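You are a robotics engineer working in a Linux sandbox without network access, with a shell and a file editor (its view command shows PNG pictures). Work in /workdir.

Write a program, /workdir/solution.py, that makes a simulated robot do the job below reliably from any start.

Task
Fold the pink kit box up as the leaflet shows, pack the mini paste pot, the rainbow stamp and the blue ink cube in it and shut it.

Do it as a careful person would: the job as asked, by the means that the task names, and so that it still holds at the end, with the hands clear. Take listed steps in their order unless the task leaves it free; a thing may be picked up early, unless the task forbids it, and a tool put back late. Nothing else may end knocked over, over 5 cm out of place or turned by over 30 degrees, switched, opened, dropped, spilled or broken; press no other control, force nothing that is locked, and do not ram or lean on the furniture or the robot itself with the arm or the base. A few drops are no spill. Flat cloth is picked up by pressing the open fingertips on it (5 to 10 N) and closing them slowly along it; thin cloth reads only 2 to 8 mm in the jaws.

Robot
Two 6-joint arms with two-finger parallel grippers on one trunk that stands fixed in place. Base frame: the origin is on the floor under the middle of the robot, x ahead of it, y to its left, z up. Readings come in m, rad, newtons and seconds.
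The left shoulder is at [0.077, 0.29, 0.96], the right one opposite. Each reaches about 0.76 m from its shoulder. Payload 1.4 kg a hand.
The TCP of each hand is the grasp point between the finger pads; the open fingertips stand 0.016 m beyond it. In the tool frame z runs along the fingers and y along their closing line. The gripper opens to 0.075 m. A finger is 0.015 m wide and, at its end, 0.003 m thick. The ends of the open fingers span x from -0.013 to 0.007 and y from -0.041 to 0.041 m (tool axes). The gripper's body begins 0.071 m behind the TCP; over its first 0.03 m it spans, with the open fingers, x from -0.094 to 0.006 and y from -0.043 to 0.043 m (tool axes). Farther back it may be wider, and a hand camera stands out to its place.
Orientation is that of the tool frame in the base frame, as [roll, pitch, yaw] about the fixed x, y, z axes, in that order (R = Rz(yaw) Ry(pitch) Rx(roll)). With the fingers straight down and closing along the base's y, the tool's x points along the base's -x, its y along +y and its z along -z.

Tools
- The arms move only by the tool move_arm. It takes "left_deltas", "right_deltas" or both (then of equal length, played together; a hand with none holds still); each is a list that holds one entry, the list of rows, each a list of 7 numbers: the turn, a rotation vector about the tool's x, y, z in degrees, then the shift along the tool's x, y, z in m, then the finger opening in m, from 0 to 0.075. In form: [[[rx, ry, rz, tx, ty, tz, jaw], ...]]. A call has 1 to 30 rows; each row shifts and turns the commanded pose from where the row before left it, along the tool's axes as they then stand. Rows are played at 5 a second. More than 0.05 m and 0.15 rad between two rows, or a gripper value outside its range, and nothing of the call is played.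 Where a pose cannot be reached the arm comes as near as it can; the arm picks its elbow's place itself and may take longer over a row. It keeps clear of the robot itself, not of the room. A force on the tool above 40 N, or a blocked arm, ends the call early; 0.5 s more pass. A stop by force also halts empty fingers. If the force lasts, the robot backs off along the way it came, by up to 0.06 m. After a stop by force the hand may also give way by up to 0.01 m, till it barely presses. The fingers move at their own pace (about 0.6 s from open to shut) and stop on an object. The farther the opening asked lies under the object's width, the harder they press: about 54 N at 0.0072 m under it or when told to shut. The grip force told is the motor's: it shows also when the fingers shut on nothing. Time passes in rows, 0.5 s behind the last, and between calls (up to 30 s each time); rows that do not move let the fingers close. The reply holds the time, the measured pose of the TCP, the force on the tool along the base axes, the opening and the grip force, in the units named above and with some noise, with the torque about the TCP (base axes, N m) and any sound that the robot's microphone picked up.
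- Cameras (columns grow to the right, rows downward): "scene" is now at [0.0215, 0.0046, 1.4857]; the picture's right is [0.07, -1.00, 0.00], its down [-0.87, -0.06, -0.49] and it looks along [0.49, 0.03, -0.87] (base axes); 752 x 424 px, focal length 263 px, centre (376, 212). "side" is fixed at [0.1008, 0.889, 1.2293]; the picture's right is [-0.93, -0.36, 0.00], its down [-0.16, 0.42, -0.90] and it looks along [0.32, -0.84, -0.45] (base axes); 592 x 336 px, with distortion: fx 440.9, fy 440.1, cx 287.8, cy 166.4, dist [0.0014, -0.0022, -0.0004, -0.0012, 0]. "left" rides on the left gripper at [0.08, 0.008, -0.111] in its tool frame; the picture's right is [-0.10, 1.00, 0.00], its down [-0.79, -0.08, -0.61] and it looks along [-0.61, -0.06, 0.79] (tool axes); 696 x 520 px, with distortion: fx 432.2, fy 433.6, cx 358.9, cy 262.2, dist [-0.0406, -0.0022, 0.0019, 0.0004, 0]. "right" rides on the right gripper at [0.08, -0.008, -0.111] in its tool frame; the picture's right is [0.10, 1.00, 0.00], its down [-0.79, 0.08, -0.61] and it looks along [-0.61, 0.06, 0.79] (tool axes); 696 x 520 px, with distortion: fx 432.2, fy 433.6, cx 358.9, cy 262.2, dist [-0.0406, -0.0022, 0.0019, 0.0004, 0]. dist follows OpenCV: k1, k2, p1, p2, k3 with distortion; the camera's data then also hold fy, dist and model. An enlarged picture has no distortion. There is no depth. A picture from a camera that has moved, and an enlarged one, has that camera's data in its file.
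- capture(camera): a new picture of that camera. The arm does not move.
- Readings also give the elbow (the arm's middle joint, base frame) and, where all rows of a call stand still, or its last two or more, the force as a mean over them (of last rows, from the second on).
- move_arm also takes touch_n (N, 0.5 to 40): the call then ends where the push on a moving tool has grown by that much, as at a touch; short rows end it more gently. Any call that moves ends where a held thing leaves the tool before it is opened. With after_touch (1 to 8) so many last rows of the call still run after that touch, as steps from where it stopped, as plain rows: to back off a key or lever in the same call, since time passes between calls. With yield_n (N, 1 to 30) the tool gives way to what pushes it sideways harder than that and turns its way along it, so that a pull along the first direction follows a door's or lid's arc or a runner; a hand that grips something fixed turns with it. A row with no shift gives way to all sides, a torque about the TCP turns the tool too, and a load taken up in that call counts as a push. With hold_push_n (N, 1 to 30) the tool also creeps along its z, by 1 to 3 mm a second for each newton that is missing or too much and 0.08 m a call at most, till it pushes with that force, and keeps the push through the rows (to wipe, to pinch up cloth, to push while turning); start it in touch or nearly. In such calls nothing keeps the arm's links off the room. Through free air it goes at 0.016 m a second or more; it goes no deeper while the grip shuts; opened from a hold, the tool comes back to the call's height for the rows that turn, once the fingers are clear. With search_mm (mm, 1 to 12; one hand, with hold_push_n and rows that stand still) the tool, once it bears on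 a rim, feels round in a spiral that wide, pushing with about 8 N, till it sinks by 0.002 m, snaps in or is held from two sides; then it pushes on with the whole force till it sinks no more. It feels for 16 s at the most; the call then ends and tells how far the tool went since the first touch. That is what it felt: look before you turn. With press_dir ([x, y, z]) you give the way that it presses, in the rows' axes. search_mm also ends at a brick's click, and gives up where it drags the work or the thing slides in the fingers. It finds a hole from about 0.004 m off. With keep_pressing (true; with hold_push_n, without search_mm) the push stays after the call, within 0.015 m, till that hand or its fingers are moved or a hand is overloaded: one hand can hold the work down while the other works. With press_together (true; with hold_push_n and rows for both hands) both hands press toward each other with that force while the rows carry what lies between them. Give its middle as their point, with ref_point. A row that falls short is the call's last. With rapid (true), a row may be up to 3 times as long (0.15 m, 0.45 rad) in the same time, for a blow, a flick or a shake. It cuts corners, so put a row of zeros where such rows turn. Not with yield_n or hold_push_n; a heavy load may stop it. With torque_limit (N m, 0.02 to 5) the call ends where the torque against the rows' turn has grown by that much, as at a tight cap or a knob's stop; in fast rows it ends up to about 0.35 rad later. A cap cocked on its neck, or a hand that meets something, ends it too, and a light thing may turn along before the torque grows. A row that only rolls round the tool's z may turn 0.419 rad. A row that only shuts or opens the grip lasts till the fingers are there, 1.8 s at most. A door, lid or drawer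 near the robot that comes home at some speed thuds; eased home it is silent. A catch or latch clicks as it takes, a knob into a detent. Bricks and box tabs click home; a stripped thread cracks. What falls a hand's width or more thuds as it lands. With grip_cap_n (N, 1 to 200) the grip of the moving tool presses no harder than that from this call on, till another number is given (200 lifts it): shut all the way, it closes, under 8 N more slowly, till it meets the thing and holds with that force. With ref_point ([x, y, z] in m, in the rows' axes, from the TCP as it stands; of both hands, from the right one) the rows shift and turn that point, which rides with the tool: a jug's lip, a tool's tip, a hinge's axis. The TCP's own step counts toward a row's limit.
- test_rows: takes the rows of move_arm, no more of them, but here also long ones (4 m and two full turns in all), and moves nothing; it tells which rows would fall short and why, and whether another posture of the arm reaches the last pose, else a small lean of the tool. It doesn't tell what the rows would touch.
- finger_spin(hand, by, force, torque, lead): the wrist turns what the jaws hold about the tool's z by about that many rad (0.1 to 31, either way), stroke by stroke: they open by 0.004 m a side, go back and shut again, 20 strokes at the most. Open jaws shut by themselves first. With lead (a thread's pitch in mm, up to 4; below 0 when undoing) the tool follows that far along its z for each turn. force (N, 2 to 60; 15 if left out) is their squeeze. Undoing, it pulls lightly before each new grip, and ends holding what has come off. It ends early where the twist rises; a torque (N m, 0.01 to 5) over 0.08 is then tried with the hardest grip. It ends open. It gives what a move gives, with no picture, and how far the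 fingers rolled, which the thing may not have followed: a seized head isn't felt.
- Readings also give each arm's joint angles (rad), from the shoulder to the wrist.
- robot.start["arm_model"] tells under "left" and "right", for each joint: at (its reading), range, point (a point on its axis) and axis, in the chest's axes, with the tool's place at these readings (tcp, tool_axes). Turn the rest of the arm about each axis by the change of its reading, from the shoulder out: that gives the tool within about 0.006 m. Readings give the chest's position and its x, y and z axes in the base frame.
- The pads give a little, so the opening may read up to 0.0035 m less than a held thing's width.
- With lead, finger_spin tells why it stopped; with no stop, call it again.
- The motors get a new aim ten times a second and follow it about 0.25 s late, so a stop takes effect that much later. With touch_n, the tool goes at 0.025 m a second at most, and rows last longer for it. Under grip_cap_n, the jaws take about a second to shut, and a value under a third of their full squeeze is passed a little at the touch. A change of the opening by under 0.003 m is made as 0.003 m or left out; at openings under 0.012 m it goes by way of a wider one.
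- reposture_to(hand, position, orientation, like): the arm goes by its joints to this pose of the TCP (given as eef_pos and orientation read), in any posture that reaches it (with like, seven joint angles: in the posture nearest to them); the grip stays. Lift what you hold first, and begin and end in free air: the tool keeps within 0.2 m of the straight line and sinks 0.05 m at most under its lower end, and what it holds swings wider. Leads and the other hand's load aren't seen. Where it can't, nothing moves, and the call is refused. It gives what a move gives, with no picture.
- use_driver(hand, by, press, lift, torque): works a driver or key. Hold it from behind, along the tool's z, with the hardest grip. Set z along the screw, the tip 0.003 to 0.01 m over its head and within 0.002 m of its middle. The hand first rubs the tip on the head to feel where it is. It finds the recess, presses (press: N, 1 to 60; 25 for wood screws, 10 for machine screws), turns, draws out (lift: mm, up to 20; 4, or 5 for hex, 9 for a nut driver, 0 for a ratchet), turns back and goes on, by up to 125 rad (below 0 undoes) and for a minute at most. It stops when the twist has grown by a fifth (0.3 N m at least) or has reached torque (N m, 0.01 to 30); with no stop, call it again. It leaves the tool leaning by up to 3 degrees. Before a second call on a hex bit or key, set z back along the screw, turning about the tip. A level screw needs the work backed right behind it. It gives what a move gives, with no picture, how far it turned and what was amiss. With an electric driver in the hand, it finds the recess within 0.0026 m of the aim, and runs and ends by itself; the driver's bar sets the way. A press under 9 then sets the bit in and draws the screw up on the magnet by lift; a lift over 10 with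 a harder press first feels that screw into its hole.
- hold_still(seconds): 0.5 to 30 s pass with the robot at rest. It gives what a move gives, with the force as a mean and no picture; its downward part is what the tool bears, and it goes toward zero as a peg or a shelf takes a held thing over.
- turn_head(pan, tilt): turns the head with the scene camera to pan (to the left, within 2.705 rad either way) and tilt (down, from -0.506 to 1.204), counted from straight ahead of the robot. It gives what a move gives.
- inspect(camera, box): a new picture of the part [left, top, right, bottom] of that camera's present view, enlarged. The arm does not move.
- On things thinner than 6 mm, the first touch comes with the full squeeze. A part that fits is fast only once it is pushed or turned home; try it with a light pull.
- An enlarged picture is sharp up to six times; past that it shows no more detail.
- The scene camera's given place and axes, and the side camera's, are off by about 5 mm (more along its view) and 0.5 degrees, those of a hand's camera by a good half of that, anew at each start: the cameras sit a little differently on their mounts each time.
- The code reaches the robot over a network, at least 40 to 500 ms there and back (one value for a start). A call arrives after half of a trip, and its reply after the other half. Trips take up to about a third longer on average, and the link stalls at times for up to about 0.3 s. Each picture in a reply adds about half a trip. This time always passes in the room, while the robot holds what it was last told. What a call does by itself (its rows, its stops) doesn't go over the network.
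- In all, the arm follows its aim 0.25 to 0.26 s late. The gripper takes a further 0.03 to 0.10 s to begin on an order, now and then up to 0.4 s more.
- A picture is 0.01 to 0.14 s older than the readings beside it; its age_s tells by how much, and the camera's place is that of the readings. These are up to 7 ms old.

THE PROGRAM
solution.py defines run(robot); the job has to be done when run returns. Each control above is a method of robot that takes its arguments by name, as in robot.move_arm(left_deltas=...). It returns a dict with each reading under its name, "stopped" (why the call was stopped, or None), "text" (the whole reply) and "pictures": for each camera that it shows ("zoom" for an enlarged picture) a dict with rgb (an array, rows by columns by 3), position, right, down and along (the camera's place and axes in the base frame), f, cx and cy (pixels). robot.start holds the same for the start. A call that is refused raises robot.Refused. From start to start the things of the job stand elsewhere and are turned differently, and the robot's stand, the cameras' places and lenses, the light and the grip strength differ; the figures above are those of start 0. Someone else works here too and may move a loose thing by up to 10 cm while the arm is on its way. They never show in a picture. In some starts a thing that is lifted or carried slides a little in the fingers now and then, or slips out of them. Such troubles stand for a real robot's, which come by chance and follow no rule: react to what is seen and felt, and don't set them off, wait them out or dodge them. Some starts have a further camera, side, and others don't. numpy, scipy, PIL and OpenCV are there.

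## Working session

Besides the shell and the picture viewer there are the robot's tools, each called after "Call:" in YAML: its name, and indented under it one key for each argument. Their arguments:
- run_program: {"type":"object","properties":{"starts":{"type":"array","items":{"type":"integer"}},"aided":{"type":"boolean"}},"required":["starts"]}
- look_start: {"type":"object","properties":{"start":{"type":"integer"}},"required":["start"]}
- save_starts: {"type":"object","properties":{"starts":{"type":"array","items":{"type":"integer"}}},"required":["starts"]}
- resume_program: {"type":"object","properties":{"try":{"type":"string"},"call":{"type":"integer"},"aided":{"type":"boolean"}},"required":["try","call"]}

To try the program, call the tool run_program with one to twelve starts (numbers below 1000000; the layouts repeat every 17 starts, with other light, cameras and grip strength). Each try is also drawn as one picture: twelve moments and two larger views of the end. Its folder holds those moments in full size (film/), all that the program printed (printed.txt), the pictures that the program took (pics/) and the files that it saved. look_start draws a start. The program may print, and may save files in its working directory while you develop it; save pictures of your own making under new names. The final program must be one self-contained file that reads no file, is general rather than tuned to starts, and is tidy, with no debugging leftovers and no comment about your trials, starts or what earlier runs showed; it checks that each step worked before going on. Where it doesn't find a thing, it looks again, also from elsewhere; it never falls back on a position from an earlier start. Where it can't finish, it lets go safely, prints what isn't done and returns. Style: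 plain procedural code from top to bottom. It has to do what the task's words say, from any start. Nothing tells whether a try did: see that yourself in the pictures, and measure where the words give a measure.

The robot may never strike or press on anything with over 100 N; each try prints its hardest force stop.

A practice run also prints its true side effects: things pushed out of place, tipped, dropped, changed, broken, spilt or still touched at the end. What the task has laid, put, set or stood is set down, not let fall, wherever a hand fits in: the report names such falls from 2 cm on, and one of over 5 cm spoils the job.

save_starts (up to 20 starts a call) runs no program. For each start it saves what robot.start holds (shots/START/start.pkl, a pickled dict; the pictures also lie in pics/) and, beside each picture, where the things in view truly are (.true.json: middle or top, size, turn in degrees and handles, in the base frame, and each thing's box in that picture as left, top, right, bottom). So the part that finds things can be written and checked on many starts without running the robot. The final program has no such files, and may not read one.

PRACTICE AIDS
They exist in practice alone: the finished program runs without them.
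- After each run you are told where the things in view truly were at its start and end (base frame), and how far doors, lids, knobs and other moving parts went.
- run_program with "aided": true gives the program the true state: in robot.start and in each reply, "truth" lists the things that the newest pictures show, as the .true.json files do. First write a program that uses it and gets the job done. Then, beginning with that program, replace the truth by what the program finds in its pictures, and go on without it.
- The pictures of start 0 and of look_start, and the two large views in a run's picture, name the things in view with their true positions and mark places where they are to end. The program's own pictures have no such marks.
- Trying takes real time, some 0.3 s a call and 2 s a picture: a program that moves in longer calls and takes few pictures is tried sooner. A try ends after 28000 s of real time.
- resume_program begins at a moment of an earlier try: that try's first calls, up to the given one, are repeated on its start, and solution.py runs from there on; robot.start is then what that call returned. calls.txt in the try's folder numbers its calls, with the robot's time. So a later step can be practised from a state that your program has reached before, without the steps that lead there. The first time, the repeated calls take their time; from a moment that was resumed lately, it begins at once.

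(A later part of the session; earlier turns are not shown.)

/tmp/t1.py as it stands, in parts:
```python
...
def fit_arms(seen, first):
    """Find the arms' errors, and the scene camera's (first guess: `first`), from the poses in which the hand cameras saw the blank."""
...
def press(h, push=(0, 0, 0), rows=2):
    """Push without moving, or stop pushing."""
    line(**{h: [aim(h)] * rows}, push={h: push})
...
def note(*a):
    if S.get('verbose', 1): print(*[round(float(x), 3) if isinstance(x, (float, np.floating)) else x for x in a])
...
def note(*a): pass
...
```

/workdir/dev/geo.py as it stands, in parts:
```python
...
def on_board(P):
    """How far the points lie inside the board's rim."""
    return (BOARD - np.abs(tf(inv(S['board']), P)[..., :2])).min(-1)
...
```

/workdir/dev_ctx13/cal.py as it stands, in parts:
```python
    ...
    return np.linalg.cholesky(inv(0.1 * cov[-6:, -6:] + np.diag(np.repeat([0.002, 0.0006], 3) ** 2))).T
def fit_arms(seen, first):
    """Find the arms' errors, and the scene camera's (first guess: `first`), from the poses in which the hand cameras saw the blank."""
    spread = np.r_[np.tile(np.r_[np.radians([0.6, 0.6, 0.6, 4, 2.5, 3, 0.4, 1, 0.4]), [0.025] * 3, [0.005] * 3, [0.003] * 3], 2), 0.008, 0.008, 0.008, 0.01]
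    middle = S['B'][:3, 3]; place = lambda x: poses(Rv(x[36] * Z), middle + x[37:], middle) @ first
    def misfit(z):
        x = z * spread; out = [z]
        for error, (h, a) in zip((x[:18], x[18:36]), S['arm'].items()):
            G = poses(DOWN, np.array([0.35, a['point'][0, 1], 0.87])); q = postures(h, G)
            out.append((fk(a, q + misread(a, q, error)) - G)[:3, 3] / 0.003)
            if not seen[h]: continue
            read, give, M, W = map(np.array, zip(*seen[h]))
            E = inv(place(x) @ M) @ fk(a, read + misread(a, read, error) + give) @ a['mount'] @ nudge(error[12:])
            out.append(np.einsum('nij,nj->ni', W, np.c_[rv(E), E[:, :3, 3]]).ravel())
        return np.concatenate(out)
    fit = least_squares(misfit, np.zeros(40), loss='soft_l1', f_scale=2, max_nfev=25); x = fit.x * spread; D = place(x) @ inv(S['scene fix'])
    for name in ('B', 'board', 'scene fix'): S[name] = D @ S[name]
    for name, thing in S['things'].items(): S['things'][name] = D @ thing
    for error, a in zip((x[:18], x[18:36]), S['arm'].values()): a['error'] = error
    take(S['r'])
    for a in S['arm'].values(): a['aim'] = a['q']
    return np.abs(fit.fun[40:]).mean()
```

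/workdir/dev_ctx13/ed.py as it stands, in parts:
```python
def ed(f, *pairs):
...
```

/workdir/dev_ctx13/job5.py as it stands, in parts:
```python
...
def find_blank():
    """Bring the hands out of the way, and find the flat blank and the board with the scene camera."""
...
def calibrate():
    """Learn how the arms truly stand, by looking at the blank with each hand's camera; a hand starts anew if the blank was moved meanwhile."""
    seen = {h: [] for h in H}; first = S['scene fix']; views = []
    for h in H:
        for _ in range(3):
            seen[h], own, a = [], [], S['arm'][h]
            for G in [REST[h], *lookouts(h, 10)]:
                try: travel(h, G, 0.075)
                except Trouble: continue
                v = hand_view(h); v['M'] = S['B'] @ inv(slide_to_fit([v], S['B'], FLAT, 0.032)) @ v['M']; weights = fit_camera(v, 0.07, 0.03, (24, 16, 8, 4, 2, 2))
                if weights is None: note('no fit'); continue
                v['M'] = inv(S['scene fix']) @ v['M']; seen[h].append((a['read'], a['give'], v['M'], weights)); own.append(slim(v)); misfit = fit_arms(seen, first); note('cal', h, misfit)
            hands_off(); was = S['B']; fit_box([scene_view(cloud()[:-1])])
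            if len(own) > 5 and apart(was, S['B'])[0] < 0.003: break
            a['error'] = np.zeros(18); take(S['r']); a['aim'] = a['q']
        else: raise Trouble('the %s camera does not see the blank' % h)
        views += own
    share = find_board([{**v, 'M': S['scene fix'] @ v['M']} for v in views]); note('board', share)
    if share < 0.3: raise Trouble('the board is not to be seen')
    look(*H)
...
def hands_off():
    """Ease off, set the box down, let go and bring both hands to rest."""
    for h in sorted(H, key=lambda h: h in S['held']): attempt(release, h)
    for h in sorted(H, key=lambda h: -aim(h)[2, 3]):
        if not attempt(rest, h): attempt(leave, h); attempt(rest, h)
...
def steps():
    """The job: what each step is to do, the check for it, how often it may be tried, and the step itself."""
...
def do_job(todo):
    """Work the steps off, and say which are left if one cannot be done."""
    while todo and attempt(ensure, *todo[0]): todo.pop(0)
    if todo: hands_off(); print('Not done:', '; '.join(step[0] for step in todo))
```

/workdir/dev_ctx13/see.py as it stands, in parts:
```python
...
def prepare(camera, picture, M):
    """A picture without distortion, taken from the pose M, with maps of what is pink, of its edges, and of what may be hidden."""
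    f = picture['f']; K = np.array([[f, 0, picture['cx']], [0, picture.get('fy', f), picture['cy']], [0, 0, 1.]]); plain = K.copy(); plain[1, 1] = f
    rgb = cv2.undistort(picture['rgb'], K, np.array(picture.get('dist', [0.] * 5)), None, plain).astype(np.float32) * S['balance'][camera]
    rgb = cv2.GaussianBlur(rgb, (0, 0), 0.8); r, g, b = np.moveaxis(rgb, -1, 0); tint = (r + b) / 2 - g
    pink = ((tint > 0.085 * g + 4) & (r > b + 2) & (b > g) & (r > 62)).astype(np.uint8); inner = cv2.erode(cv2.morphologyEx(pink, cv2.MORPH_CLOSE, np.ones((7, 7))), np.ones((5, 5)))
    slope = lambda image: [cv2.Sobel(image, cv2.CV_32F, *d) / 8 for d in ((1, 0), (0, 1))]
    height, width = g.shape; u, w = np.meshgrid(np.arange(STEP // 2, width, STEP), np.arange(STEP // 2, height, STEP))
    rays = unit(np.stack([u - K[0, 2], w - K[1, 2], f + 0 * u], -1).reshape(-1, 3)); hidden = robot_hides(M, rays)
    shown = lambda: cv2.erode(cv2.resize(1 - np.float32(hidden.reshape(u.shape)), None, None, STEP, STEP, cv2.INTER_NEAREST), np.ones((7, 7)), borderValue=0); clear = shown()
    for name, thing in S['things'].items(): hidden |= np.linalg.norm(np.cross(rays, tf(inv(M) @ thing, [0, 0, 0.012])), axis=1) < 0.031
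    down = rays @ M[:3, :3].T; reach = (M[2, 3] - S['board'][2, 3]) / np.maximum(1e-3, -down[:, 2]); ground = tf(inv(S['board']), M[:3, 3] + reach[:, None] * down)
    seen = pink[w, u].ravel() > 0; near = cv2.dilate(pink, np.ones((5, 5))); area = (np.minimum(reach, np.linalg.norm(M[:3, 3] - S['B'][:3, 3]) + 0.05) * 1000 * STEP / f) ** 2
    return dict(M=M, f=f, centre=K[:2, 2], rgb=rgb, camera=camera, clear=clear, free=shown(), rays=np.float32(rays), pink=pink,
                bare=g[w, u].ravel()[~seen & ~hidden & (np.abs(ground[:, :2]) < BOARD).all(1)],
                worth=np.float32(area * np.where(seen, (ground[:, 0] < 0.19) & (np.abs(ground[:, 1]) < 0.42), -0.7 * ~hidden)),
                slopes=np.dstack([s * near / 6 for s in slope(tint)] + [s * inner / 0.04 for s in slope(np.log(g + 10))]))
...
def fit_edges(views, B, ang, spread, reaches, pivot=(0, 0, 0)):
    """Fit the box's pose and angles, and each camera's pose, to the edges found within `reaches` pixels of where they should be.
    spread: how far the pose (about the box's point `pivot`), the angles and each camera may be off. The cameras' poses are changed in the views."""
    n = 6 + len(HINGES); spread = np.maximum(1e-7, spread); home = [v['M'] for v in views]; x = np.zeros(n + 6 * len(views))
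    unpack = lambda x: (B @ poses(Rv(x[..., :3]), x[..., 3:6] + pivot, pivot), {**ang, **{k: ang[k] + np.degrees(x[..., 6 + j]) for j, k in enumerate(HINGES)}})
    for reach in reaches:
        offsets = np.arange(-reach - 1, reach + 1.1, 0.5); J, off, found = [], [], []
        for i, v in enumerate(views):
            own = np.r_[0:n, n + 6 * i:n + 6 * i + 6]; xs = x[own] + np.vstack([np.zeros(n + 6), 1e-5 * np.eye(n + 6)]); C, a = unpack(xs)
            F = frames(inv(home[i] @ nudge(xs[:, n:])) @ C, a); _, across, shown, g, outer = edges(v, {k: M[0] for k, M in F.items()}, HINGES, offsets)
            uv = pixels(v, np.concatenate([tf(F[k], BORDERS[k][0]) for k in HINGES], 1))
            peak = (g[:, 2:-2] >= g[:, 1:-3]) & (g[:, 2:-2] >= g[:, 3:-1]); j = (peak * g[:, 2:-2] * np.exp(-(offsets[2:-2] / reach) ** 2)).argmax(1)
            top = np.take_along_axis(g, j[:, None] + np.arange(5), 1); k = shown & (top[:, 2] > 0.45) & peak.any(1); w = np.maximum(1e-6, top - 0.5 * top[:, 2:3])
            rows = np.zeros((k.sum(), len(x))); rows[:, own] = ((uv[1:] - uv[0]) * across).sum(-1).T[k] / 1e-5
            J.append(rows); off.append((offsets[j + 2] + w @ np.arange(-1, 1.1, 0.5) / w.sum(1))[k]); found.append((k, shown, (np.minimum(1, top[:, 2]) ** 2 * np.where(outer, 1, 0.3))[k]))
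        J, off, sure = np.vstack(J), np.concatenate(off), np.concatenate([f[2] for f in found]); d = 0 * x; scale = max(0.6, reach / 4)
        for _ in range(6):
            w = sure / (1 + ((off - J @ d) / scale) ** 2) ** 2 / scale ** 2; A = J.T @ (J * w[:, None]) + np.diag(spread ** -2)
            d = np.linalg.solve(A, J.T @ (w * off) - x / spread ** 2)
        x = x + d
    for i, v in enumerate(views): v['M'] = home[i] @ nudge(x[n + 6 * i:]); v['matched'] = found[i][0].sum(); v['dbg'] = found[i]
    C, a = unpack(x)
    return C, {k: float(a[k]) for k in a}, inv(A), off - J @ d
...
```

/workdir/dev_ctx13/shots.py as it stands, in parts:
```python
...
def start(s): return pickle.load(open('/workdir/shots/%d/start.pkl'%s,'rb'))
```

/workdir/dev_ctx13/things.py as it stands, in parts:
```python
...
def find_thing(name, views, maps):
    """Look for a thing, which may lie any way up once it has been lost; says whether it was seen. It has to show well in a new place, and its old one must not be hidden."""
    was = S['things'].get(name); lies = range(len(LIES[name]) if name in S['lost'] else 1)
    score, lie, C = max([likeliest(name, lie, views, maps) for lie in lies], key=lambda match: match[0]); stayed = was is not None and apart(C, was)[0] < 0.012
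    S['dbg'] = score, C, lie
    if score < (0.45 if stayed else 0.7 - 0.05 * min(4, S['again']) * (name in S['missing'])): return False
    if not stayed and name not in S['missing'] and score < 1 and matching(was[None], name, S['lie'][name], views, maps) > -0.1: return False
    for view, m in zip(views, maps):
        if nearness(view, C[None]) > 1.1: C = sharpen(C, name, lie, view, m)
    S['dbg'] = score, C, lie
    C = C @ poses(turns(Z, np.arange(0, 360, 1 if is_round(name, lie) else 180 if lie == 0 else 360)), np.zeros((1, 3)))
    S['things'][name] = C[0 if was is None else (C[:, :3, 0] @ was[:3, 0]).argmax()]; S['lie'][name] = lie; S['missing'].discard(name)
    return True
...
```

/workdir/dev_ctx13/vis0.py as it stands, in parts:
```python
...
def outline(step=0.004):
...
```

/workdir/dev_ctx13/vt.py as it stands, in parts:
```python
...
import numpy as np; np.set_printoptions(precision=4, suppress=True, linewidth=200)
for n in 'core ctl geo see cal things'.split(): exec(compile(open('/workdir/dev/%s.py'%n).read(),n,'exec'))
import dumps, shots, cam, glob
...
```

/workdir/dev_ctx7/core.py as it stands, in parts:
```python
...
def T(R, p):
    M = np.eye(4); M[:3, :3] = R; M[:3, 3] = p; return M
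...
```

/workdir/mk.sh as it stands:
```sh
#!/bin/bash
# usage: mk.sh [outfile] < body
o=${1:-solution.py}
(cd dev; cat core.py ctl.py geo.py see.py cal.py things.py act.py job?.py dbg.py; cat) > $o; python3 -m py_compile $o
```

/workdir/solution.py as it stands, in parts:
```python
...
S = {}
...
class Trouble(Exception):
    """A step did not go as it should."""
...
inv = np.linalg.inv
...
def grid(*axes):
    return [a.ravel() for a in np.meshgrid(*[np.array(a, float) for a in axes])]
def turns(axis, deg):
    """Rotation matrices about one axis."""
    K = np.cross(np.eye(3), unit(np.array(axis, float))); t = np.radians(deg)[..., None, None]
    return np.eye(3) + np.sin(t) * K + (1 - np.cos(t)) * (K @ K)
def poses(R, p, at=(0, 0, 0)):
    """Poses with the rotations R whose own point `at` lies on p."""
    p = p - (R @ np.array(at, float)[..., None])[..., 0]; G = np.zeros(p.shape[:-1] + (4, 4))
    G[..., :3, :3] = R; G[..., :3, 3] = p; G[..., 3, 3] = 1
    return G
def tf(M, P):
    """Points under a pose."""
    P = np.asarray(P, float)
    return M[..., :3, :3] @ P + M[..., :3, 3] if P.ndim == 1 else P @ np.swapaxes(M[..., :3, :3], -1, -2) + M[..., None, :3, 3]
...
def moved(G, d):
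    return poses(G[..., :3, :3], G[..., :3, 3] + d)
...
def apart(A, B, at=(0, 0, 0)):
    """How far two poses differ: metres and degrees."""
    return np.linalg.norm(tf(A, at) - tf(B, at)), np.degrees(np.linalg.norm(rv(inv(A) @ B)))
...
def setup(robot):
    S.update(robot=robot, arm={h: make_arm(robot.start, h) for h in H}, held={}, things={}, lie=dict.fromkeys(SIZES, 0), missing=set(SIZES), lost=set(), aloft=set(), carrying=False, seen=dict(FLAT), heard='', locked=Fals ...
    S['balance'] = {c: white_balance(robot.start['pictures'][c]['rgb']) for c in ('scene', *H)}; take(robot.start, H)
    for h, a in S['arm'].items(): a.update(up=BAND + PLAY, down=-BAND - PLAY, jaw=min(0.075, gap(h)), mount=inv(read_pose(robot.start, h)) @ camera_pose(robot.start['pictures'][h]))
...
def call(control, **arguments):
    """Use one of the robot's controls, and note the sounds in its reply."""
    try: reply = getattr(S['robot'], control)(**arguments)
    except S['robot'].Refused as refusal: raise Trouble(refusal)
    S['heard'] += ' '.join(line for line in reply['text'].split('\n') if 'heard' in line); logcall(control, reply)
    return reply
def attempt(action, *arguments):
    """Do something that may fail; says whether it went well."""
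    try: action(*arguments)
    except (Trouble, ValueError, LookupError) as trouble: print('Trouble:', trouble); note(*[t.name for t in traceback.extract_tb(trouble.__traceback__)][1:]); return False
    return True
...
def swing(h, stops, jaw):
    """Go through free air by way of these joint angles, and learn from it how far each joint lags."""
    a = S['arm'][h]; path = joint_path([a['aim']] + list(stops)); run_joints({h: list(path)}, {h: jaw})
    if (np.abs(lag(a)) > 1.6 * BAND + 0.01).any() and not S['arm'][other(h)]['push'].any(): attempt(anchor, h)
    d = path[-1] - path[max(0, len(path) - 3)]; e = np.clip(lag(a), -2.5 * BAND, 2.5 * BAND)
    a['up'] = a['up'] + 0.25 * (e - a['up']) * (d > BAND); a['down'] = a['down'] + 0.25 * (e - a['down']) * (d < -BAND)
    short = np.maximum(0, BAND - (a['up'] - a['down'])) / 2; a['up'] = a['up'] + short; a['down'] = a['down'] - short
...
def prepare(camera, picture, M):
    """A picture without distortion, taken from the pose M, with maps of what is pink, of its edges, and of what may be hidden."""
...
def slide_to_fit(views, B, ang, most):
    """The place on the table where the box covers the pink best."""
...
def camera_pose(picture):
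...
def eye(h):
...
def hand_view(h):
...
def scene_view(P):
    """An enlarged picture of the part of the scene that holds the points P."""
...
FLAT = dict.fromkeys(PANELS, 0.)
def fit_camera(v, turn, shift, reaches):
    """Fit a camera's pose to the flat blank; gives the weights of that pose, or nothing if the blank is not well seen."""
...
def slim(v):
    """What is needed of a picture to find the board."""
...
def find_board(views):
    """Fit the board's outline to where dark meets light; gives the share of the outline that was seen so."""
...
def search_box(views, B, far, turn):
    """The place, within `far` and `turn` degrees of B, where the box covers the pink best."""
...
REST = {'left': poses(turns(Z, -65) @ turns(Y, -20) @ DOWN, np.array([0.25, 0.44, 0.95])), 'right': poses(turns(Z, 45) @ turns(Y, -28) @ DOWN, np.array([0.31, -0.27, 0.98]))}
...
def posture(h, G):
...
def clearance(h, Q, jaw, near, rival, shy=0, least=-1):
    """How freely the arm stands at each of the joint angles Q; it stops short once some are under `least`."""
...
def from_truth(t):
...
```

```bash
cd /workdir; cat > dev/tidy.py <<'E'
"""Build the final solution.py from the dev parts: strip the hooks, one statement a line, wrap long lines."""
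import ast, io, re, sys, tokenize, functools, textwrap, glob
W = 120
HOOKS = {'note', 'rep', 'mark', 'logcall'}
parts = ['head', 'core', 'ctl', 'geo', 'see', 'cal', 'things', 'act'] + ['job%d' % i for i in range(1, 6)] + ['main']
src = ''.join(open('/workdir/dev/%s.py' % p).read() for p in parts)
tree = ast.parse(src); lines = src.split('\n')
own, trailing = {}, {}
for t in tokenize.generate_tokens(io.StringIO(src).readline):
    if t.type == tokenize.COMMENT: (own if lines[t.start[0] - 1].lstrip().startswith('#') else trailing)[t.start[0]] = t.string
def seg(a, b=None):
    b = b or a; L = lines[a.lineno - 1:b.end_lineno]; L[-1] = L[-1][:b.end_col_offset]; L[0] = L[0][a.col_offset:]
    return ' '.join(l.strip() for l in L)
def hook(s):
    if isinstance(s, ast.Expr) and isinstance(s.value, ast.Call) and getattr(s.value.func, 'id', '') in HOOKS: return True
    return isinstance(s, ast.Assign) and re.match(r"\w+\['(dbg|matched)'\] =", seg(s))
OPS = {'for': 0, 'if': 1, 'else': 1, 'or': 2, 'and': 3, '<': 6, '>': 6, '==': 6, '!=': 6, '<=': 6, '>=': 6, '|': 4, '&': 4, '+': 5, '-': 5, '*': 8, '/': 8, '@': 8, '%': 8}
def wrap(text, indent):
    """Cheapest way to break a line inside its brackets: cost and lines."""
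    toks = [t for t in tokenize.generate_tokens(io.StringIO(text).readline) if t.string.strip()]
    n = len(toks); space = [0] + [toks[i].start[1] - toks[i - 1].end[1] for i in range(1, n)]; T = [t.string for t in toks]; head = text.endswith(':')
    @functools.lru_cache(None)
    def go(i, col, stack, start):
        if i == n: return 0, ()
        options = [(0, None)]
        if i and stack and T[i] not in ')]}':
            depth = sum(s[1] for s in stack); price = None
            if T[i - 1] == ',' and space[i]: price = 0.5
            elif T[i] in OPS and space[i] and i + 1 < n and space[i + 1] and T[i - 1] not in '([{,': price = OPS[T[i]] + 1.5 * stack[-1][2]
            if price is not None: options.append((10 + 6 * depth + price, stack[-1][0]))
            if T[i - 1] in '([{': options.append((17 + 6 * depth, -(start + 4 + 4 * (head and start == indent))))
        best = (1e9, ())
        for price, to in options:
            st, s0 = stack, start
            if to is None: c = col + space[i]
            else:
                c = s0 = abs(to); price += max(0, c - 45) / 8
                if to < 0: st = stack[:-1] + ((c,) + stack[-1][1:],)
                if head and c == indent + 4: price += 3
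            c += len(T[i])
            if c > W: continue
            if T[i] in '([{': st = st + ((c, 1, commas[i]),)
            elif T[i] in ')]}': st = st[:-1]
            cost, rest = go(i + 1, c, st, s0)
            if cost + price < best[0]: best = (cost + price, ((i, abs(to)),) + rest if to is not None else rest)
        return best
    commas, opened = {}, []
    for i, t in enumerate(T):
        if t in '([{': opened.append(i); commas[i] = 0
        elif t in ')]}': opened.pop()
        elif t == ',' and opened: commas[opened[-1]] = 2
    sys.setrecursionlimit(10000); cost, breaks = go(0, indent, (), indent); breaks = dict(breaks); out = ' ' * indent
    for i, t in enumerate(T): out += ('\n' + ' ' * breaks[i] if i in breaks else ' ' * space[i]) + t
    return cost, out.split('\n')
def emit(text, indent, bracketed=None):
    if indent + len(text) <= W: return [' ' * indent + text]
    tries = [wrap(text, indent)]
    if bracketed: c, l = wrap(bracketed, indent); tries.append((c + 1, l))
    cost, out = min(tries); assert cost < 1e8, text
    return out
def docstring(s, indent):
    text = s.value.value; pad = ' ' * indent
    if indent + len(text) + 6 <= W and '\n' not in text: return [pad + '"""' + text + '"""']
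    if indent == 0: return ('"""' + text + '"""').split('\n')
    return textwrap.wrap('"""' + ' '.join(text.split()) + '"""', W, initial_indent=pad, subsequent_indent=pad)
def comment(text, indent):
    m = re.match(r'# ---- (.*?) -+$', text)
    if m: return ['', '', ('# ---- %s ' % (m[1][0].upper() + m[1][1:])).ljust(W, '-'), '']
    return textwrap.wrap(text[2:], W, initial_indent=' ' * indent + '# ', subsequent_indent=' ' * indent + '# ')
def block(body, indent):
    out = []; body = [s for s in body if not hook(s)]; assert body
    for k, s in enumerate(body):
        before = [l for n in sorted(own) if n < s.lineno for l in comment(own.pop(n), indent)]; text = statement(s, indent)
        nested = text[0].lstrip().startswith(('def ', 'class ')); simple = not hasattr(s, 'body')
        if simple and s.end_lineno in trailing and (k + 1 == len(body) or body[k + 1].lineno > s.end_lineno):
            c = trailing.pop(s.end_lineno)
            if len(text) == 1 and len(text[0]) + len(c) + 2 <= W: text[0] += '  ' + c
            else: before += comment(c, indent)
        gap = [''] * (2 if indent == 0 else 1) * nested
        out += (gap if k else []) + before + text + gap
    return out
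def statement(s, indent):
    src_ = lambda e: seg(e)
    if isinstance(s, ast.Expr) and isinstance(s.value, ast.Constant): return docstring(s, indent)
    if isinstance(s, ast.FunctionDef): return emit(lines[s.lineno - 1].strip(), indent) + block(s.body, indent + 4)
    if isinstance(s, ast.ClassDef): return [lines[s.lineno - 1]] + block(s.body, 4)
    if isinstance(s, ast.Assign) and isinstance(s.value, ast.Lambda):
        head, body = re.match(r'lambda ?(.*?): (.*)', seg(s.value)).groups()
        return emit('def %s(%s):' % (seg(s.targets[0]), head), indent) + emit('return ' + body, indent + 4, 'return (%s)' % body)
    if isinstance(s, (ast.If, ast.While)):
        word = 'while' if isinstance(s, ast.While) else 'if'; t = seg(s.test); out = emit('%s %s:' % (word, t), indent, '%s (%s):' % (word, t)) + block(s.body, indent + 4)
        while len(s.orelse) == 1 and isinstance(s.orelse[0], ast.If):
            s = s.orelse[0]; t = seg(s.test); out += emit('elif %s:' % t, indent, 'elif (%s):' % t) + block(s.body, indent + 4)
        return out + ([' ' * indent + 'else:'] + block(s.orelse, indent + 4) if s.orelse else [])
    if isinstance(s, ast.For):
        out = emit('for %s in %s:' % (seg(s.target), seg(s.iter)), indent) + block(s.body, indent + 4)
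        return out + ([' ' * indent + 'else:'] + block(s.orelse, indent + 4) if s.orelse else [])
    if isinstance(s, ast.Try):
        out = [' ' * indent + 'try:'] + block(s.body, indent + 4)
        for h in s.handlers: out += [' ' * indent + 'except %s%s:' % (seg(h.type), ' as ' + h.name if h.name else '')] + block(h.body, indent + 4)
        return out
    text = seg(s); alt = None
    if isinstance(s, ast.Return) and s.value: alt = 'return (%s)' % text[7:]
    elif isinstance(s, (ast.Assign, ast.AugAssign)):
        m = re.match(r'(.*? [-+*|]?= )(.*)', text); alt = '%s(%s)' % m.groups() if not (isinstance(s, ast.Assign) and len(s.targets) > 1) else None
    return emit(text, indent, alt)
text = '\n'.join(block(tree.body, 0)).rstrip() + '\n'
text = re.sub(r'\n{4,}', '\n\n\n', text); text = re.sub(r'\n{3}(?= )', '\n\n', text); text = re.sub(r'(-{5}\n)\n+', r'\1\n', text)
assert not trailing and not own, (trailing, own)
# the result has to be the same program, less the hooks
class Plain(ast.NodeTransformer):
    def visit_Expr(self, s): return None if isinstance(s.value, ast.Constant) or self.dev and hook(s) else s
    def visit_Assign(self, s):
        if self.dev and hook(s): return None
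        if isinstance(s.value, ast.Lambda): return ast.FunctionDef(s.targets[0].id, s.value.args, [ast.Return(s.value.body)], [], lineno=0)
        return s
def plain(t, dev): p = Plain(); p.dev = dev; return ast.unparse(p.visit(t))
assert plain(ast.parse(src), True) == plain(ast.parse(text), False)
open(sys.argv[1], 'w').write(text); print(text.count('\n'), 'lines')
E
cat > dev/head.py <<'E'
"""Fold the pink kit box as the leaflet shows, pack the paste pot, the stamp and the ink cube in it, and shut it.

The box is modelled as flat panels on hinges. Its pose and the hinges' angles are fitted to the cameras' pictures
before and after each step, and each motion is picked from many candidates by reach and clearance. The arms are soft
and their readings are off, so they are first calibrated against the flat blank and then driven with a lead for
friction, sag and the force that they are to exert. Folded card springs back, so each crease is bent well past its
place and held there a while.

Poses are 4x4 matrices in the base frame, lengths are in metres, hinge angles in degrees and joint angles in radians.
`h` names a hand, `a` is its arm's record, `G` a pose of its tool, `B` a pose of the box and `v` a prepared picture.

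All that is known about the room is kept in the dictionary S:
    B, ang      the box's pose and the angles of its hinges
    seen        the angles as the cameras last confirmed them
    locked      whether the front wall's tabs have clicked home
    board       the pose of the project board; `place` is where the box is folded on it
    things, lie the loose things' poses, and which way up each lies
    missing     the things that have to be looked for; `lost` ones may have tipped over
    aloft       the things that were picked up and have not been set down by hand since
    carrying    whether a loose thing is in the fingers
    held        for each hand that grips the box: the panel, and the tool's pose on it
    arm         each arm's model, calibration, aim and measured state
    r, heard    the latest reply, and the sounds that the replies told of
    scene       a whole picture of the scene camera; `scene fix` corrects that camera's pose
    balance     each camera's white balance
    again       how often the present step has been tried in vain
"""
E
cat > dev/main.py <<'E'
def run(robot):
    setup(robot); todo = steps()
    if attempt(get_ready) or attempt(get_ready): do_job(todo)
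    if todo: hands_off(); print('Not done:', '; '.join(step[0] for step in todo))
E
cd dev; python3 - <<'E'
from ed import ed
ed('job5',("def find_blank():","def lookouts"),'''def find_blank():
    """Bring the hands out of the way, and find the flat blank and the board; if the scene camera alone does not show where, the hands' cameras help."""
    ahead = poses(np.eye(3), np.array([0.4, 0.1, 0.74])); S['ang'] = dict(FLAT); S['scene fix'] = np.eye(4)
    for h in H: swing(h, [posture(h, REST[h])], 0.075)
    for hands, about in (((), False), ((), True), (H, False), (H, True)):
        if not about: S['B'], S['board'] = ahead, moved(ahead, 0.2 * X)
        S['scene'] = call('capture', camera='scene')['pictures']['scene']; views = [prepare('scene', S['scene'], camera_pose(S['scene']))] + [hand_view(h) for h in hands]
        S['board'] = S['B'] = search_box(views, S['B'] @ poses(turns(Z, 180), 0.15 * Y), 0.3, 40) if about else search_box(views, S['B'], 0.3, 180)
        v = scene_view(tf(S['B'], np.c_[tuple(grid([-0.2, 0.2], [-0.4, 0.42], [0]))])); given = v['M']; S['B'] = slide_to_fit([v], S['B'], FLAT, 0.008)
        if fit_camera(v, 0.02, 0.03, (8, 4, 2, 2)) is not None: break
    else: raise Trouble('the flat blank is not to be seen')
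    lift = given[:3, 3] - v['M'][:3, 3]; v['M'] = moved(v['M'], lift); S['board'] = S['B'] = moved(S['B'], lift); S['scene fix'] = v['M'] @ inv(given)
    find_board([slim(v)])
''',("def do_job(todo):",None),'')
E
tail -22 job5.py | cut -c1-150; cat ed.py
```

```text
    for _ in range(tries):
        if done(): break
        note('==', what); went_well = attempt(go); S['again'] += not went_well or step not in (start_sides, pack)
        if not went_well: unsure(*HINGES)
        hands_off(); attempt(look, *H)
    if not done(): raise Trouble('could not ' + what)
    mark(what)
def past(name, deg, slack=0):
    """A check that a panel stands at more than an angle; it asks for less after each try."""
    return lambda: S['ang'][name] > deg - slack * S['again']
def is_shut():
    return all(S['ang'][name] > deg for name, deg in (('back wall', 82), ('lid', 86), ('flap', 45), ('left lid wing', 45), ('right lid wing', 45)))
def steps():
    """The job: what each step is to do, the check for it, how often it may be tried, and the step itself."""
    return [('give both sides their first bend', lambda: min(S['ang'][n] for n in SIDES) > 20, 14, start_sides),
            *[('fold the ' + n, past(n, 76, 1), 4, fold_side, n) for n in SIDES],
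            *[('fold the ' + n, past(n, 72, 2), 4, fold_ear, n, 145) for n in ('right front ear', 'right back ear', 'left front ear', 'left back ear')
            ('roll and lock the front wall', lambda: S['locked'], 5, raise_front),
            *[('set the %s square' % n, past(n, 86, 2), 4, refold, n) for n in ('right back ear', 'left back ear')],
            *[('fold the ' + n, past(n, deg, 2), 4, twist, n) for n, deg in (('right lid wing', 90), ('left lid wing', 90), ('flap', 54))],
            ('pack the pot, the stamp and the cube', lambda: all(map(packed, SIZES)), 16, pack),
            ('shut the lid', is_shut, 4, shut_lid)]
def ed(f, *pairs):
    p='/workdir/dev/'+f+'.py'; s=open(p).read()
    for a,b in zip(pairs[::2],pairs[1::2]):
        if isinstance(a,tuple):
            i=s.index(a[0]); j=s.index(a[1],i+1) if a[1] else len(s); s=s[:i]+b+s[j:]
        else:
            assert s.count(a)==1,(f,a,s.count(a)); s=s.replace(a,b)
    open(p,'w').write(s)
```

```bash
cd /workdir; cat >> dev/job5.py <<'E'
def do_job(todo):
    """Work the steps off; those that cannot be done stay on the list."""
    while todo and attempt(ensure, *todo[0]): todo.pop(0)
E
cd dev; python3 - <<'E'
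from ed import ed
ed('job5',"def release(h):\n",'''def get_ready():
    find_blank(); calibrate()
def release(h):
    """Take a hand off whatever it holds or presses on."""
''')
ed('ctl',"print('Trouble:', trouble); note(*[t.name for t in traceback.extract_tb(trouble.__traceback__)][1:]); return False","print('Trouble:', trouble); note(*[t.name for t in traceback.extract_tb(trouble.__traceback__)][1:]); return False")
E
cd ..; python3 dev/tidy.py /tmp/final.py && python3 - <<'E'
import ast
t=ast.parse(open('/tmp/final.py').read())
print([(f.name,f.end_lineno-f.lineno) for f in t.body if isinstance(f,ast.FunctionDef) and not ast.get_docstring(f)])
# unused names
src=open('/tmp/final.py').read()
import re,collections
names=collections.Counter(n.id for n in ast.walk(t) if isinstance(n,ast.Name) and isinstance(n.ctx,ast.Load))
for s in t.body:
    if isinstance(s,ast.FunctionDef):
        if not names[s.name]: print('unused function',s.name)
        st={n.id for n in ast.walk(s) if isinstance(n,ast.Name) and isinstance(n.ctx,ast.Store)}|{a.arg for n in ast.walk(s) if isinstance(n,ast.arguments) for a in n.args}
        ld={n.id for n in ast.walk(s) if isinstance(n,ast.Name) and isinstance(n.ctx,ast.Load)}
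        if st-ld-{'_'}: print(s.name,st-ld-{'_'})
    elif isinstance(s,ast.Assign):
        for n in ast.walk(s):
            if isinstance(n,ast.Name) and isinstance(n.ctx,ast.Store) and not names[n.id]: print('unused',n.id)
E
```

```text
bash: 15955 Killed                     python3 dev/tidy.py /tmp/final.py
```

```bash
cd /workdir; cd dev; python3 - <<'E'
from ed import ed
ed('tidy',("    @functools.lru_cache(None)","def emit"),'''    commas, opened = {}, []
    for i, t in enumerate(T):
        if t in '([{': opened.append(i); commas[i] = 0
        elif t in ')]}': opened.pop()
        elif t == ',' and opened: commas[opened[-1]] = 2
    states = {(indent, (), indent): (0, ())}
    for i in range(n):
        new = {}; forced = space[i] > 1
        for (col, stack, start), (cost, breaks) in states.items():
            options = [] if forced and stack else [(0, None)]
            if i and stack and T[i] not in ')]}':
                depth = len(stack); price = None
                if T[i - 1] == ',' and space[i]: price = 0.5
                elif T[i] in OPS and space[i] and i + 1 < n and space[i + 1] and T[i - 1] not in '([{,': price = OPS[T[i]] + 1.5 * stack[-1][1] * (T[i] not in ('for', 'if', 'else'))
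                if price is not None or forced: options.append((10 + 6 * depth + (price or 0), stack[-1][0]))
                if T[i - 1] in '([{': options.append((17 + 6 * depth, -(start + 4 + 4 * (head and start == indent))))
            for price, to in options:
                st, s0 = stack, start
                if to is None: c = col + min(1, space[i])
                else:
                    c = s0 = abs(to); price += max(0, c - 45) / 8 + 0.002 * (W - col) ** 2 / 10
                    if to < 0: st = stack[:-1] + ((c,) + stack[-1][1:],)
                    if head and c == indent + 4: price += 3
                c += len(T[i])
                if c > W: continue
                if T[i] in '([{': st = st + ((c, commas[i]),)
                elif T[i] in ')]}': st = st[:-1]
                key = (c, st, s0)
                if cost + price < new.get(key, (1e9,))[0]: new[key] = (cost + price, breaks + ((i, abs(to)),) if to is not None else breaks)
        states = dict(sorted(new.items(), key=lambda kv: kv[1][0])[:1500])
    if not states: return 1e9, []
    cost, breaks = min(states.values()); breaks = dict(breaks); out = ' ' * indent
    for i, t in enumerate(T): out += ('\\n' + ' ' * breaks[i] if i in breaks else ' ' * min(1, space[i])) + t
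    return cost, out.split('\\n')
''',"return ' '.join(l.strip() for l in L)","return '  '.join(l.strip() for l in L)","    if indent + len(text) <= W: return [' ' * indent + text]","    if indent + len(text) <= W: return [' ' * indent + re.sub('  +', ' ', text)]")
E
cd ..; cat > dev/lint.py <<'E'
import ast,sys,collections
t=ast.parse(open(sys.argv[1]).read())
print([(f.name,f.end_lineno-f.lineno) for f in t.body if isinstance(f,ast.FunctionDef) and not ast.get_docstring(f)])
names=collections.Counter(n.id for n in ast.walk(t) if isinstance(n,ast.Name) and isinstance(n.ctx,ast.Load))
for s in t.body:
    if isinstance(s,ast.FunctionDef):
        if not names[s.name]: print('unused function',s.name)
        st={n.id for n in ast.walk(s) if isinstance(n,ast.Name) and isinstance(n.ctx,ast.Store)}|{a.arg for n in ast.walk(s) if isinstance(n,ast.arguments) for a in n.args}
        ld={n.id for n in ast.walk(s) if isinstance(n,ast.Name) and isinstance(n.ctx,ast.Load)}
        if st-ld-{'_'}: print(s.name,st-ld-{'_'})
    elif isinstance(s,ast.Assign):
        for n in ast.walk(s):
            if isinstance(n,ast.Name) and isinstance(n.ctx,ast.Store) and not names[n.id]: print('unused',n.id)
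E
time (ulimit -v 3000000; python3 dev/tidy.py /tmp/final.py) && python3 dev/lint.py /tmp/final.py; sed -n '1000,1090p' /tmp/final.py
```

```text
Traceback (most recent call last):
  File "/workdir/dev/tidy.py", line 110, in <module>
    assert not trailing and not own, (trailing, own)
           ^^^^^^^^^^^^^^^^^^^^^^^^
AssertionError: ({401: '# where a loose thing stands, nothing else does'}, {})

real	0m9.269s
user	0m9.024s
sys	0m0.027s
sed: can't read /tmp/final.py: No such file or directory
```

```bash
cd /workdir; cd dev; python3 - <<'E'
from ed import ed
ed('geo',"    for P in [M[:3, 3] for M in S['things'].values() if on_board(M[:3, 3]) < 0.02]:  # where a loose thing stands, nothing else does\n","    # where a loose thing stands, nothing else does\n    for P in [M[:3, 3] for M in S['things'].values() if on_board(M[:3, 3]) < 0.02]:\n")
E
cd ..; (ulimit -v 3000000; python3 dev/tidy.py /tmp/final.py) && python3 dev/lint.py /tmp/final.py; sed -n '1000,1075p' /tmp/final.py
```

```text
2788 lines
[('unit', 1), ('dot', 1), ('grid', 1), ('rv', 1), ('Rv', 1), ('moved', 1), ('between', 1), ('make_arm', 14), ('fk', 1), ('room', 1), ('other', 1), ('setup', 8), ('read_pose', 1), ('dwell', 1), ('here', 1), ('aim', 1), ('miss', 1), ('lag', 1), ('gap', 1), ('grip', 1), ('tip_jacobian', 2), ('run_joints', 2), ('joint_path', 2), ('both', 1), ('frames', 4), ('panel_path', 1), ('panel', 1), ('lifted', 1), ('samples', 6), ('is_round', 1), ('hand_gap', 1), ('swept', 1), ('beam_gap', 1), ('rival_of', 1), ('choose', 4), ('pixels', 1), ('below', 1), ('camera_pose', 2), ('eye', 1), ('hand_view', 1), ('matching', 1), ('lose', 2), ('posture', 1), ('resting_now', 1), ('rest', 2), ('pin', 4), ('unpin', 2), ('wall_grips', 2), ('can_follow', 3), ('grasp', 8), ('let_go', 6), ('capture', 11),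 ('footprint', 1), ('refold', 4), ('in_way', 1), ('others', 1), ('inside', 1), ('packed', 1), ('front_angles', 1), ('brace', 1), ('get_ready', 2), ('is_shut', 2), ('run', 7)]
prepare {'name'}
calibrate {'misfit'}
unused function run
            peak = (g[:, 2:-2] >= g[:, 1:-3]) & (g[:, 2:-2] >= g[:, 3:-1])
            j = (peak * g[:, 2:-2] * np.exp(-(offsets[2:-2] / reach) ** 2)).argmax(1)
            top = np.take_along_axis(g, j[:, None] + np.arange(5), 1)
            k = shown & (top[:, 2] > 0.45) & peak.any(1)
            w = np.maximum(1e-6, top - 0.5 * top[:, 2:3])
            rows = np.zeros((k.sum(), len(x)))
            rows[:, own] = ((uv[1:] - uv[0]) * across).sum(-1).T[k] / 1e-5
            J.append(rows)
            off.append((offsets[j + 2] + w @ np.arange(-1, 1.1, 0.5) / w.sum(1))[k])
            found.append((k, shown, (np.minimum(1, top[:, 2]) ** 2 * np.where(outer, 1, 0.3))[k]))
        J, off, sure = np.vstack(J), np.concatenate(off), np.concatenate([f[2] for f in found])
        d = 0 * x
        scale = max(0.6, reach / 4)
        for _ in range(6):
            w = sure / (1 + ((off - J @ d) / scale) ** 2) ** 2 / scale ** 2
            A = J.T @ (J * w[:, None]) + np.diag(spread ** -2)
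            d = np.linalg.solve(A, J.T @ (w * off) - x / spread ** 2)
        x = x + d
    for i, v in enumerate(views):
        v['M'] = home[i] @ nudge(x[n + 6 * i:])
    C, a = unpack(x)
    return C, {k: float(a[k]) for k in a}, inv(A), off - J @ d


def camera_pose(picture):
    return poses(Rv(rv(np.array([picture['right'], picture['down'], picture['along']]).T)),
                 np.array(picture['position']))


def white_balance(rgb):
    """Gains that make the table and the walls grey."""
    p = rgb.reshape(-1, 3).astype(np.float32)
    p = p[(p.min(1) > 110) & (p.max(1) < 250) & (np.ptp(p, axis=1) < 0.17 * p[:, 1])]
    return np.median(p[:, 1:2] / p, 0) if len(p) > 100 else np.ones(3, np.float32)


def eye(h):
    return here(h) @ S['arm'][h]['mount'] @ nudge(S['arm'][h]['error'][12:])


def hand_view(h):
    return prepare(h, call('capture', camera=h)['pictures'][h], eye(h))


def scene_view(P):
    """An enlarged picture of the part of the scene that holds the points P."""
    p = S['scene']
    size = np.array(p['rgb'].shape[1::-1])
    uv = pixels(dict(f=p['f'], centre=[p['cx'], p['cy']]), tf(inv(camera_pose(p)), P))
    low, high = uv.min(0) - 12, uv.max(0) + 12
    half = np.clip(((high - low) / size).max(), 1 / 6, 1) * size / 2
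    middle = np.clip((low + high) / 2, half, size - half)
    p = call('inspect', camera='scene', box=[int(v) for v in (*(middle - half), *(middle + half))])['pictures']['zoom']
    return prepare('scene', p, S['scene fix'] @ camera_pose(p))


def fit_box(views):
    """Measure the box's pose and the angles of its hinges; those that have been worked on since they were last seen may
    be anywhere."""
    B, ang = S['B'], S['ang']
    homes = [v['M'] for v in views]
    cameras = np.concatenate([np.repeat([0.005, 0.0012] if v['camera'] in H else [0.0005, 0.0004], 3) for v in views])
    spread = {n: 0 if S['locked'] and n in FRONT + SIDES else 8 if S['seen'].get(n) != ang[n] else 2 * (ang[n] != 0)
              for n in HINGES}
    spread['wall top'] = min(3, spread['wall top'])
    pushed = any(a['push'].any() for a in S['arm'].values())
    pivot = np.zeros(3)
    if S['held'] and not pushed:
        h = next(iter(S['held']))
        B = here(h) @ inv(aim(h)) @ B
        pivot = tf(inv(B), here(h)[:3, 3])
        pose = [0.04, 0.04, 0.05, 0.002, 0.002, 0.001]
    elif pushed and lifted():
        pose = [0.04, 0.04, 0.05, 0.006, 0.006, 0.004]
    else:
        pose = [0, 0, 0.05, 0.006, 0.006, 0]
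```

```bash
cd /workdir; cd dev; python3 - <<'E'
from ed import ed
import re,glob
docs={'dot':'Scalar products along the last axis, which is kept.','grid':'All combinations of the given values, as one flat array for each.','rv':'Rotation vectors of poses.','Rv':'Rotation matrices of rotation vectors.',
'between':'The pose a share t of the way from A to B, on which the point `at` goes straight.','make_arm':"An arm's record, from the model that the robot tells.",'room':"How far a hand's joints stay from their limits at the poses G.",
'setup':'Start the record of what is known.','here':'Where a hand truly is.','aim':'Where a hand is meant to be.','miss':"How far a hand's fingertip is from where it is meant to be.",'lag':'How far each joint trails its command.',
'grip':'Open or shut the fingers, with the force limited to `newton` from now on.','tip_jacobian':'How the fingertip moves with each joint.','run_joints':'Follow joint paths, with these openings and pushes.','joint_path':'Joint angles in small steps through the stops, with a pause at each.',
'both':"A symmetric outline from its right half.",'frames':"The poses of all panels.",'panel_path':"A panel's poses in these states of the box.",'panel':'The present pose of a panel or a loose thing.','samples':'Points along and within an outline.',
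'hand_gap':'Clearance of a gripper from the points P.','swept':'The balls that cover an arm through a whole motion.','beam_gap':'Clearance of balls from the beam that carries the arms.','rival_of':'The balls that cover the other arm.',
'choose':'Index of the best motion; it is trouble if there is none.','pixels':"Where points in a camera's frame show in its picture.",'below':'A panel and all that hang on it.','eye':"The true pose of a hand's camera.",
'matching':'How well a thing at the places C agrees with all the pictures.','lose':'Note that a thing is no longer where it was thought to be.','rest':'Bring a hand to its place beside the work.','pin':'Set shut fingers down at G and press.',
'wall_grips':"Grips over a wall's top edge, and their cost.",'can_follow':'Whether a hand can keep its present grip through these states of the box.','grasp':'Take a panel by its faces at G, as corrected by a look from close by.',
'let_go':'Set the box down unless the other hand has it, open the fingers and draw back.','capture':'Take a side as planned.','footprint':'Points of the table that the flat panels cover at these poses.',
'refold':'Fold a back ear once more, further, while the right hand holds the tray down.','packed':'Whether a thing is seen in the tray and was set down there by hand.','front_angles':"The front wall's angle, and the inner wall's against it.",
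'brace':'Bring the held near side upright and press the box down by it.','get_ready':'Find the work and calibrate the arms on it.','run':'Do the job, or take the hands away and say what is left.','is_shut':'Whether the lid is down with its wings and flap turned in.'}
for f in 'core ctl geo see cal things act job1 job2 job3 job4 job5 main'.split():
    s=open(f+'.py').read()
    for n in list(docs):
        s,k=re.subn(r'(?m)^(def %s\(.*\):\n)'%n, lambda m:m[1]+'    """%s"""\n'%docs[n], s)
        if k: del docs[n]
    open(f+'.py','w').write(s)
print(docs)
ed('see',"for name, thing in S['things'].items(): hidden","for thing in S['things'].values(): hidden",
 "found.append((k, shown, (np.minimum(1, top[:, 2]) ** 2 * np.where(outer, 1, 0.3))[k]))","sure.append((np.minimum(1, top[:, 2]) ** 2 * np.where(outer, 1, 0.3))[k])",
 "J, off, found = [], [], []","J, off, sure = [], [], []","np.concatenate([f[2] for f in found])","np.concatenate(sure)","; v['matched'] = found[i][0].sum(); v['dbg'] = found[i]","")
ed('cal',"    fit = least_squares(misfit, np.zeros(40), loss='soft_l1', f_scale=2, max_nfev=25); x = fit.x * spread;","    x = least_squares(misfit, np.zeros(40), loss='soft_l1', f_scale=2, max_nfev=25).x * spread;","    return np.abs(fit.fun[40:]).mean()\n","")
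ed('job5',"misfit = fit_arms(seen, first); note('cal', h, misfit)","fit_arms(seen, first)")
ed('things',"    S['dbg'] = score, C, lie\n    C = C @","    S['dbg'] = score, C, lie\n    C = C @")
E
cd ..; (ulimit -v 3000000; python3 dev/tidy.py /tmp/final.py) && python3 dev/lint.py /tmp/final.py; grep -n "dbg\|note(\|rep(\|mark(\|truth\|traceback\|print(" /tmp/final.py; sed -n '/^# ---- The job/,$p' /tmp/final.py | tail -130
```

```text
{}
2832 lines
[('unit', 1), ('moved', 1), ('fk', 1), ('other', 1), ('read_pose', 1), ('dwell', 1), ('gap', 1), ('lifted', 1), ('is_round', 1), ('camera_pose', 2), ('hand_view', 1), ('posture', 1), ('resting_now', 1), ('unpin', 2), ('in_way', 1), ('others', 1), ('inside', 1)]
unused function run
318:        print('Trouble:', trouble)
1931:def footprint(boxes, names=PANELS):
1944:    crowded = (nearest(P[..., :2], footprint([np.eye(4)])) < 0.041).sum(1)
2048:    zone = np.vstack([footprint([between(A, B, t) for A, B in zip(way, way[1:]) for t in np.linspace(0, 1, 4)],
2050:                      footprint([tray_at(5), tray_at(25)], below('back wall') + ['floor'])])
2832:        print('Not done:', '; '.join(step[0] for step in todo))
                v = hand_view(h)
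                v['M'] = S['B'] @ inv(slide_to_fit([v], S['B'], FLAT, 0.032)) @ v['M']
                weights = fit_camera(v, 0.07, 0.03, (24, 16, 8, 4, 2, 2))
                if weights is None:
                    continue
                v['M'] = inv(S['scene fix']) @ v['M']
                seen[h].append((a['read'], a['give'], v['M'], weights))
                own.append(slim(v))
                fit_arms(seen, first)
            hands_off()
            was = S['B']
            fit_box([scene_view(cloud()[:-1])])
            if len(own) > 5 and apart(was, S['B'])[0] < 0.003:
                break
            a['error'] = np.zeros(18)
            take(S['r'])
            a['aim'] = a['q']
        else:
            raise Trouble('the %s camera does not see the blank' % h)
        views += own
    share = find_board([{**v, 'M': S['scene fix'] @ v['M']} for v in views])
    if share < 0.3:
        raise Trouble('the board is not to be seen')
    look(*H)


def get_ready():
    """Find the work and calibrate the arms on it."""
    find_blank()
    calibrate()


def release(h):
    """Take a hand off whatever it holds or presses on."""
    a = S['arm'][h]
    if h in S['held']:
        return let_go(h)
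    if a['push'].any():
        press(h)
    if hand_gap(aim(h), a['jaw'], cloud()) < 0.012:
        grip(h, min(0.075, gap(h) + 0.02 * (gap(h) > 0.0005)), 200)
        leave(h)


def hands_off():
    """Ease off, set the box down, let go and bring both hands to rest."""
    for h in sorted(H, key=lambda h: h in S['held']):
        attempt(release, h)
    for h in sorted(H, key=lambda h: -aim(h)[2, 3]):
        if not attempt(rest, h):
            attempt(leave, h)
            attempt(rest, h)


def astray():
    """Whether the box has got far from where it is worked on; if so, it is brought back."""
    place, wall = (tray_at(np.clip(np.degrees(rv(S['B'])[2]), 5, 25)),
                   'front wall') if S['locked'] else (S['place'], max(SIDES, key=S['ang'].get))
    if S['held'] or S['ang']['back wall'] > 80 or (np.array(apart(S['B'], place))
                                                   < [0.04 + 0.04 * S['locked'], 12]).all():
        return False
    if cleared([S['B'], place]):
        carry(wall, place)
    return True


def ensure(what, done, tries, step, *arguments):
    """Do a step, take the hands away and look, until it is seen to be done; each new try goes a somewhat different
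    way."""

    def go():
        if S['missing']:
            find_missing()
        elif step is start_sides or not astray():
            step(*arguments)

    S['again'] = 0
    for _ in range(tries):
        if done():
            break
        went_well = attempt(go)
        S['again'] += not went_well or step not in (start_sides, pack)
        if not went_well:
            unsure(*HINGES)
        hands_off()
        attempt(look, *H)
    if not done():
        raise Trouble('could not ' + what)


def past(name, deg, slack=0):
    """A check that a panel stands at more than an angle; it asks for less after each try."""
    return lambda: S['ang'][name] > deg - slack * S['again']


def is_shut():
    """Whether the lid is down with its wings and flap turned in."""
    return all(S['ang'][name] > deg for name,
               deg in (('back wall', 82), ('lid', 86), ('flap', 45), ('left lid wing', 45), ('right lid wing', 45)))


def steps():
    """The job: what each step is to do, the check for it, how often it may be tried, and the step itself."""
    return [('give both sides their first bend', lambda: min(S['ang'][n] for n in SIDES) > 20, 14, start_sides),
            *[('fold the ' + n, past(n, 76, 1), 4, fold_side, n) for n in SIDES],
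            *[('fold the ' + n, past(n, 72, 2), 4, fold_ear, n, 145)
              for n in ('right front ear', 'right back ear', 'left front ear', 'left back ear')],
            ('roll and lock the front wall', lambda: S['locked'], 5, raise_front),
            *[('set the %s square' % n, past(n, 86, 2), 4, refold, n) for n in ('right back ear', 'left back ear')],
            *[('fold the ' + n, past(n, deg, 2), 4, twist, n)
              for n, deg in (('right lid wing', 90), ('left lid wing', 90), ('flap', 54))],
            ('pack the pot, the stamp and the cube', lambda: all(map(packed, SIZES)), 16, pack),
            ('shut the lid', is_shut, 4, shut_lid)]


def do_job(todo):
    """Work the steps off; those that cannot be done stay on the list."""
    while todo and attempt(ensure, *todo[0]):
        todo.pop(0)


def run(robot):
    """Do the job, or take the hands away and say what is left."""
    setup(robot)
    todo = steps()
    if attempt(get_ready) or attempt(get_ready):
        do_job(todo)
    if todo:
        hands_off()
        print('Not done:', '; '.join(step[0] for step in todo))
```

```bash
cd /workdir; cd dev; python3 - <<'E'
from ed import ed
ed('tidy',"if T[i - 1] == ',' and space[i]: price = 0.5","if T[i - 1] == ',' and space[i]: price = 0.5 + 30 * bound[i]","    states = {(indent, (), indent): (0, ())}","""    bound, on = [], False
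    for t in T: on = t in ('for', 'lambda') or on and t not in ('in', ':'); bound.append(on)
    states = {(indent, (), indent): (0, ())}""","tries.append((c + 1, l))","tries.append((c - 3, l))")
E
cd ..; python3 dev/tidy.py /tmp/final.py; cat > /tmp/b.txt <<'E'
def run(robot):
    setup(robot); find_blank(); M = from_truth(robot.start['truth'])[1]; print('off', apart(S['B'], M['B']), S['calls'])
E
./mk.sh < /tmp/b.txt; sed -i 's/for hands, about in (((), False), ((), True), (H, False), (H, True)):/for hands, about in ((H, False), (H, True)):/' solution.py; grep -c "in ((H, False), (H, True))" solution.py
```

```text
2832 lines
1
```

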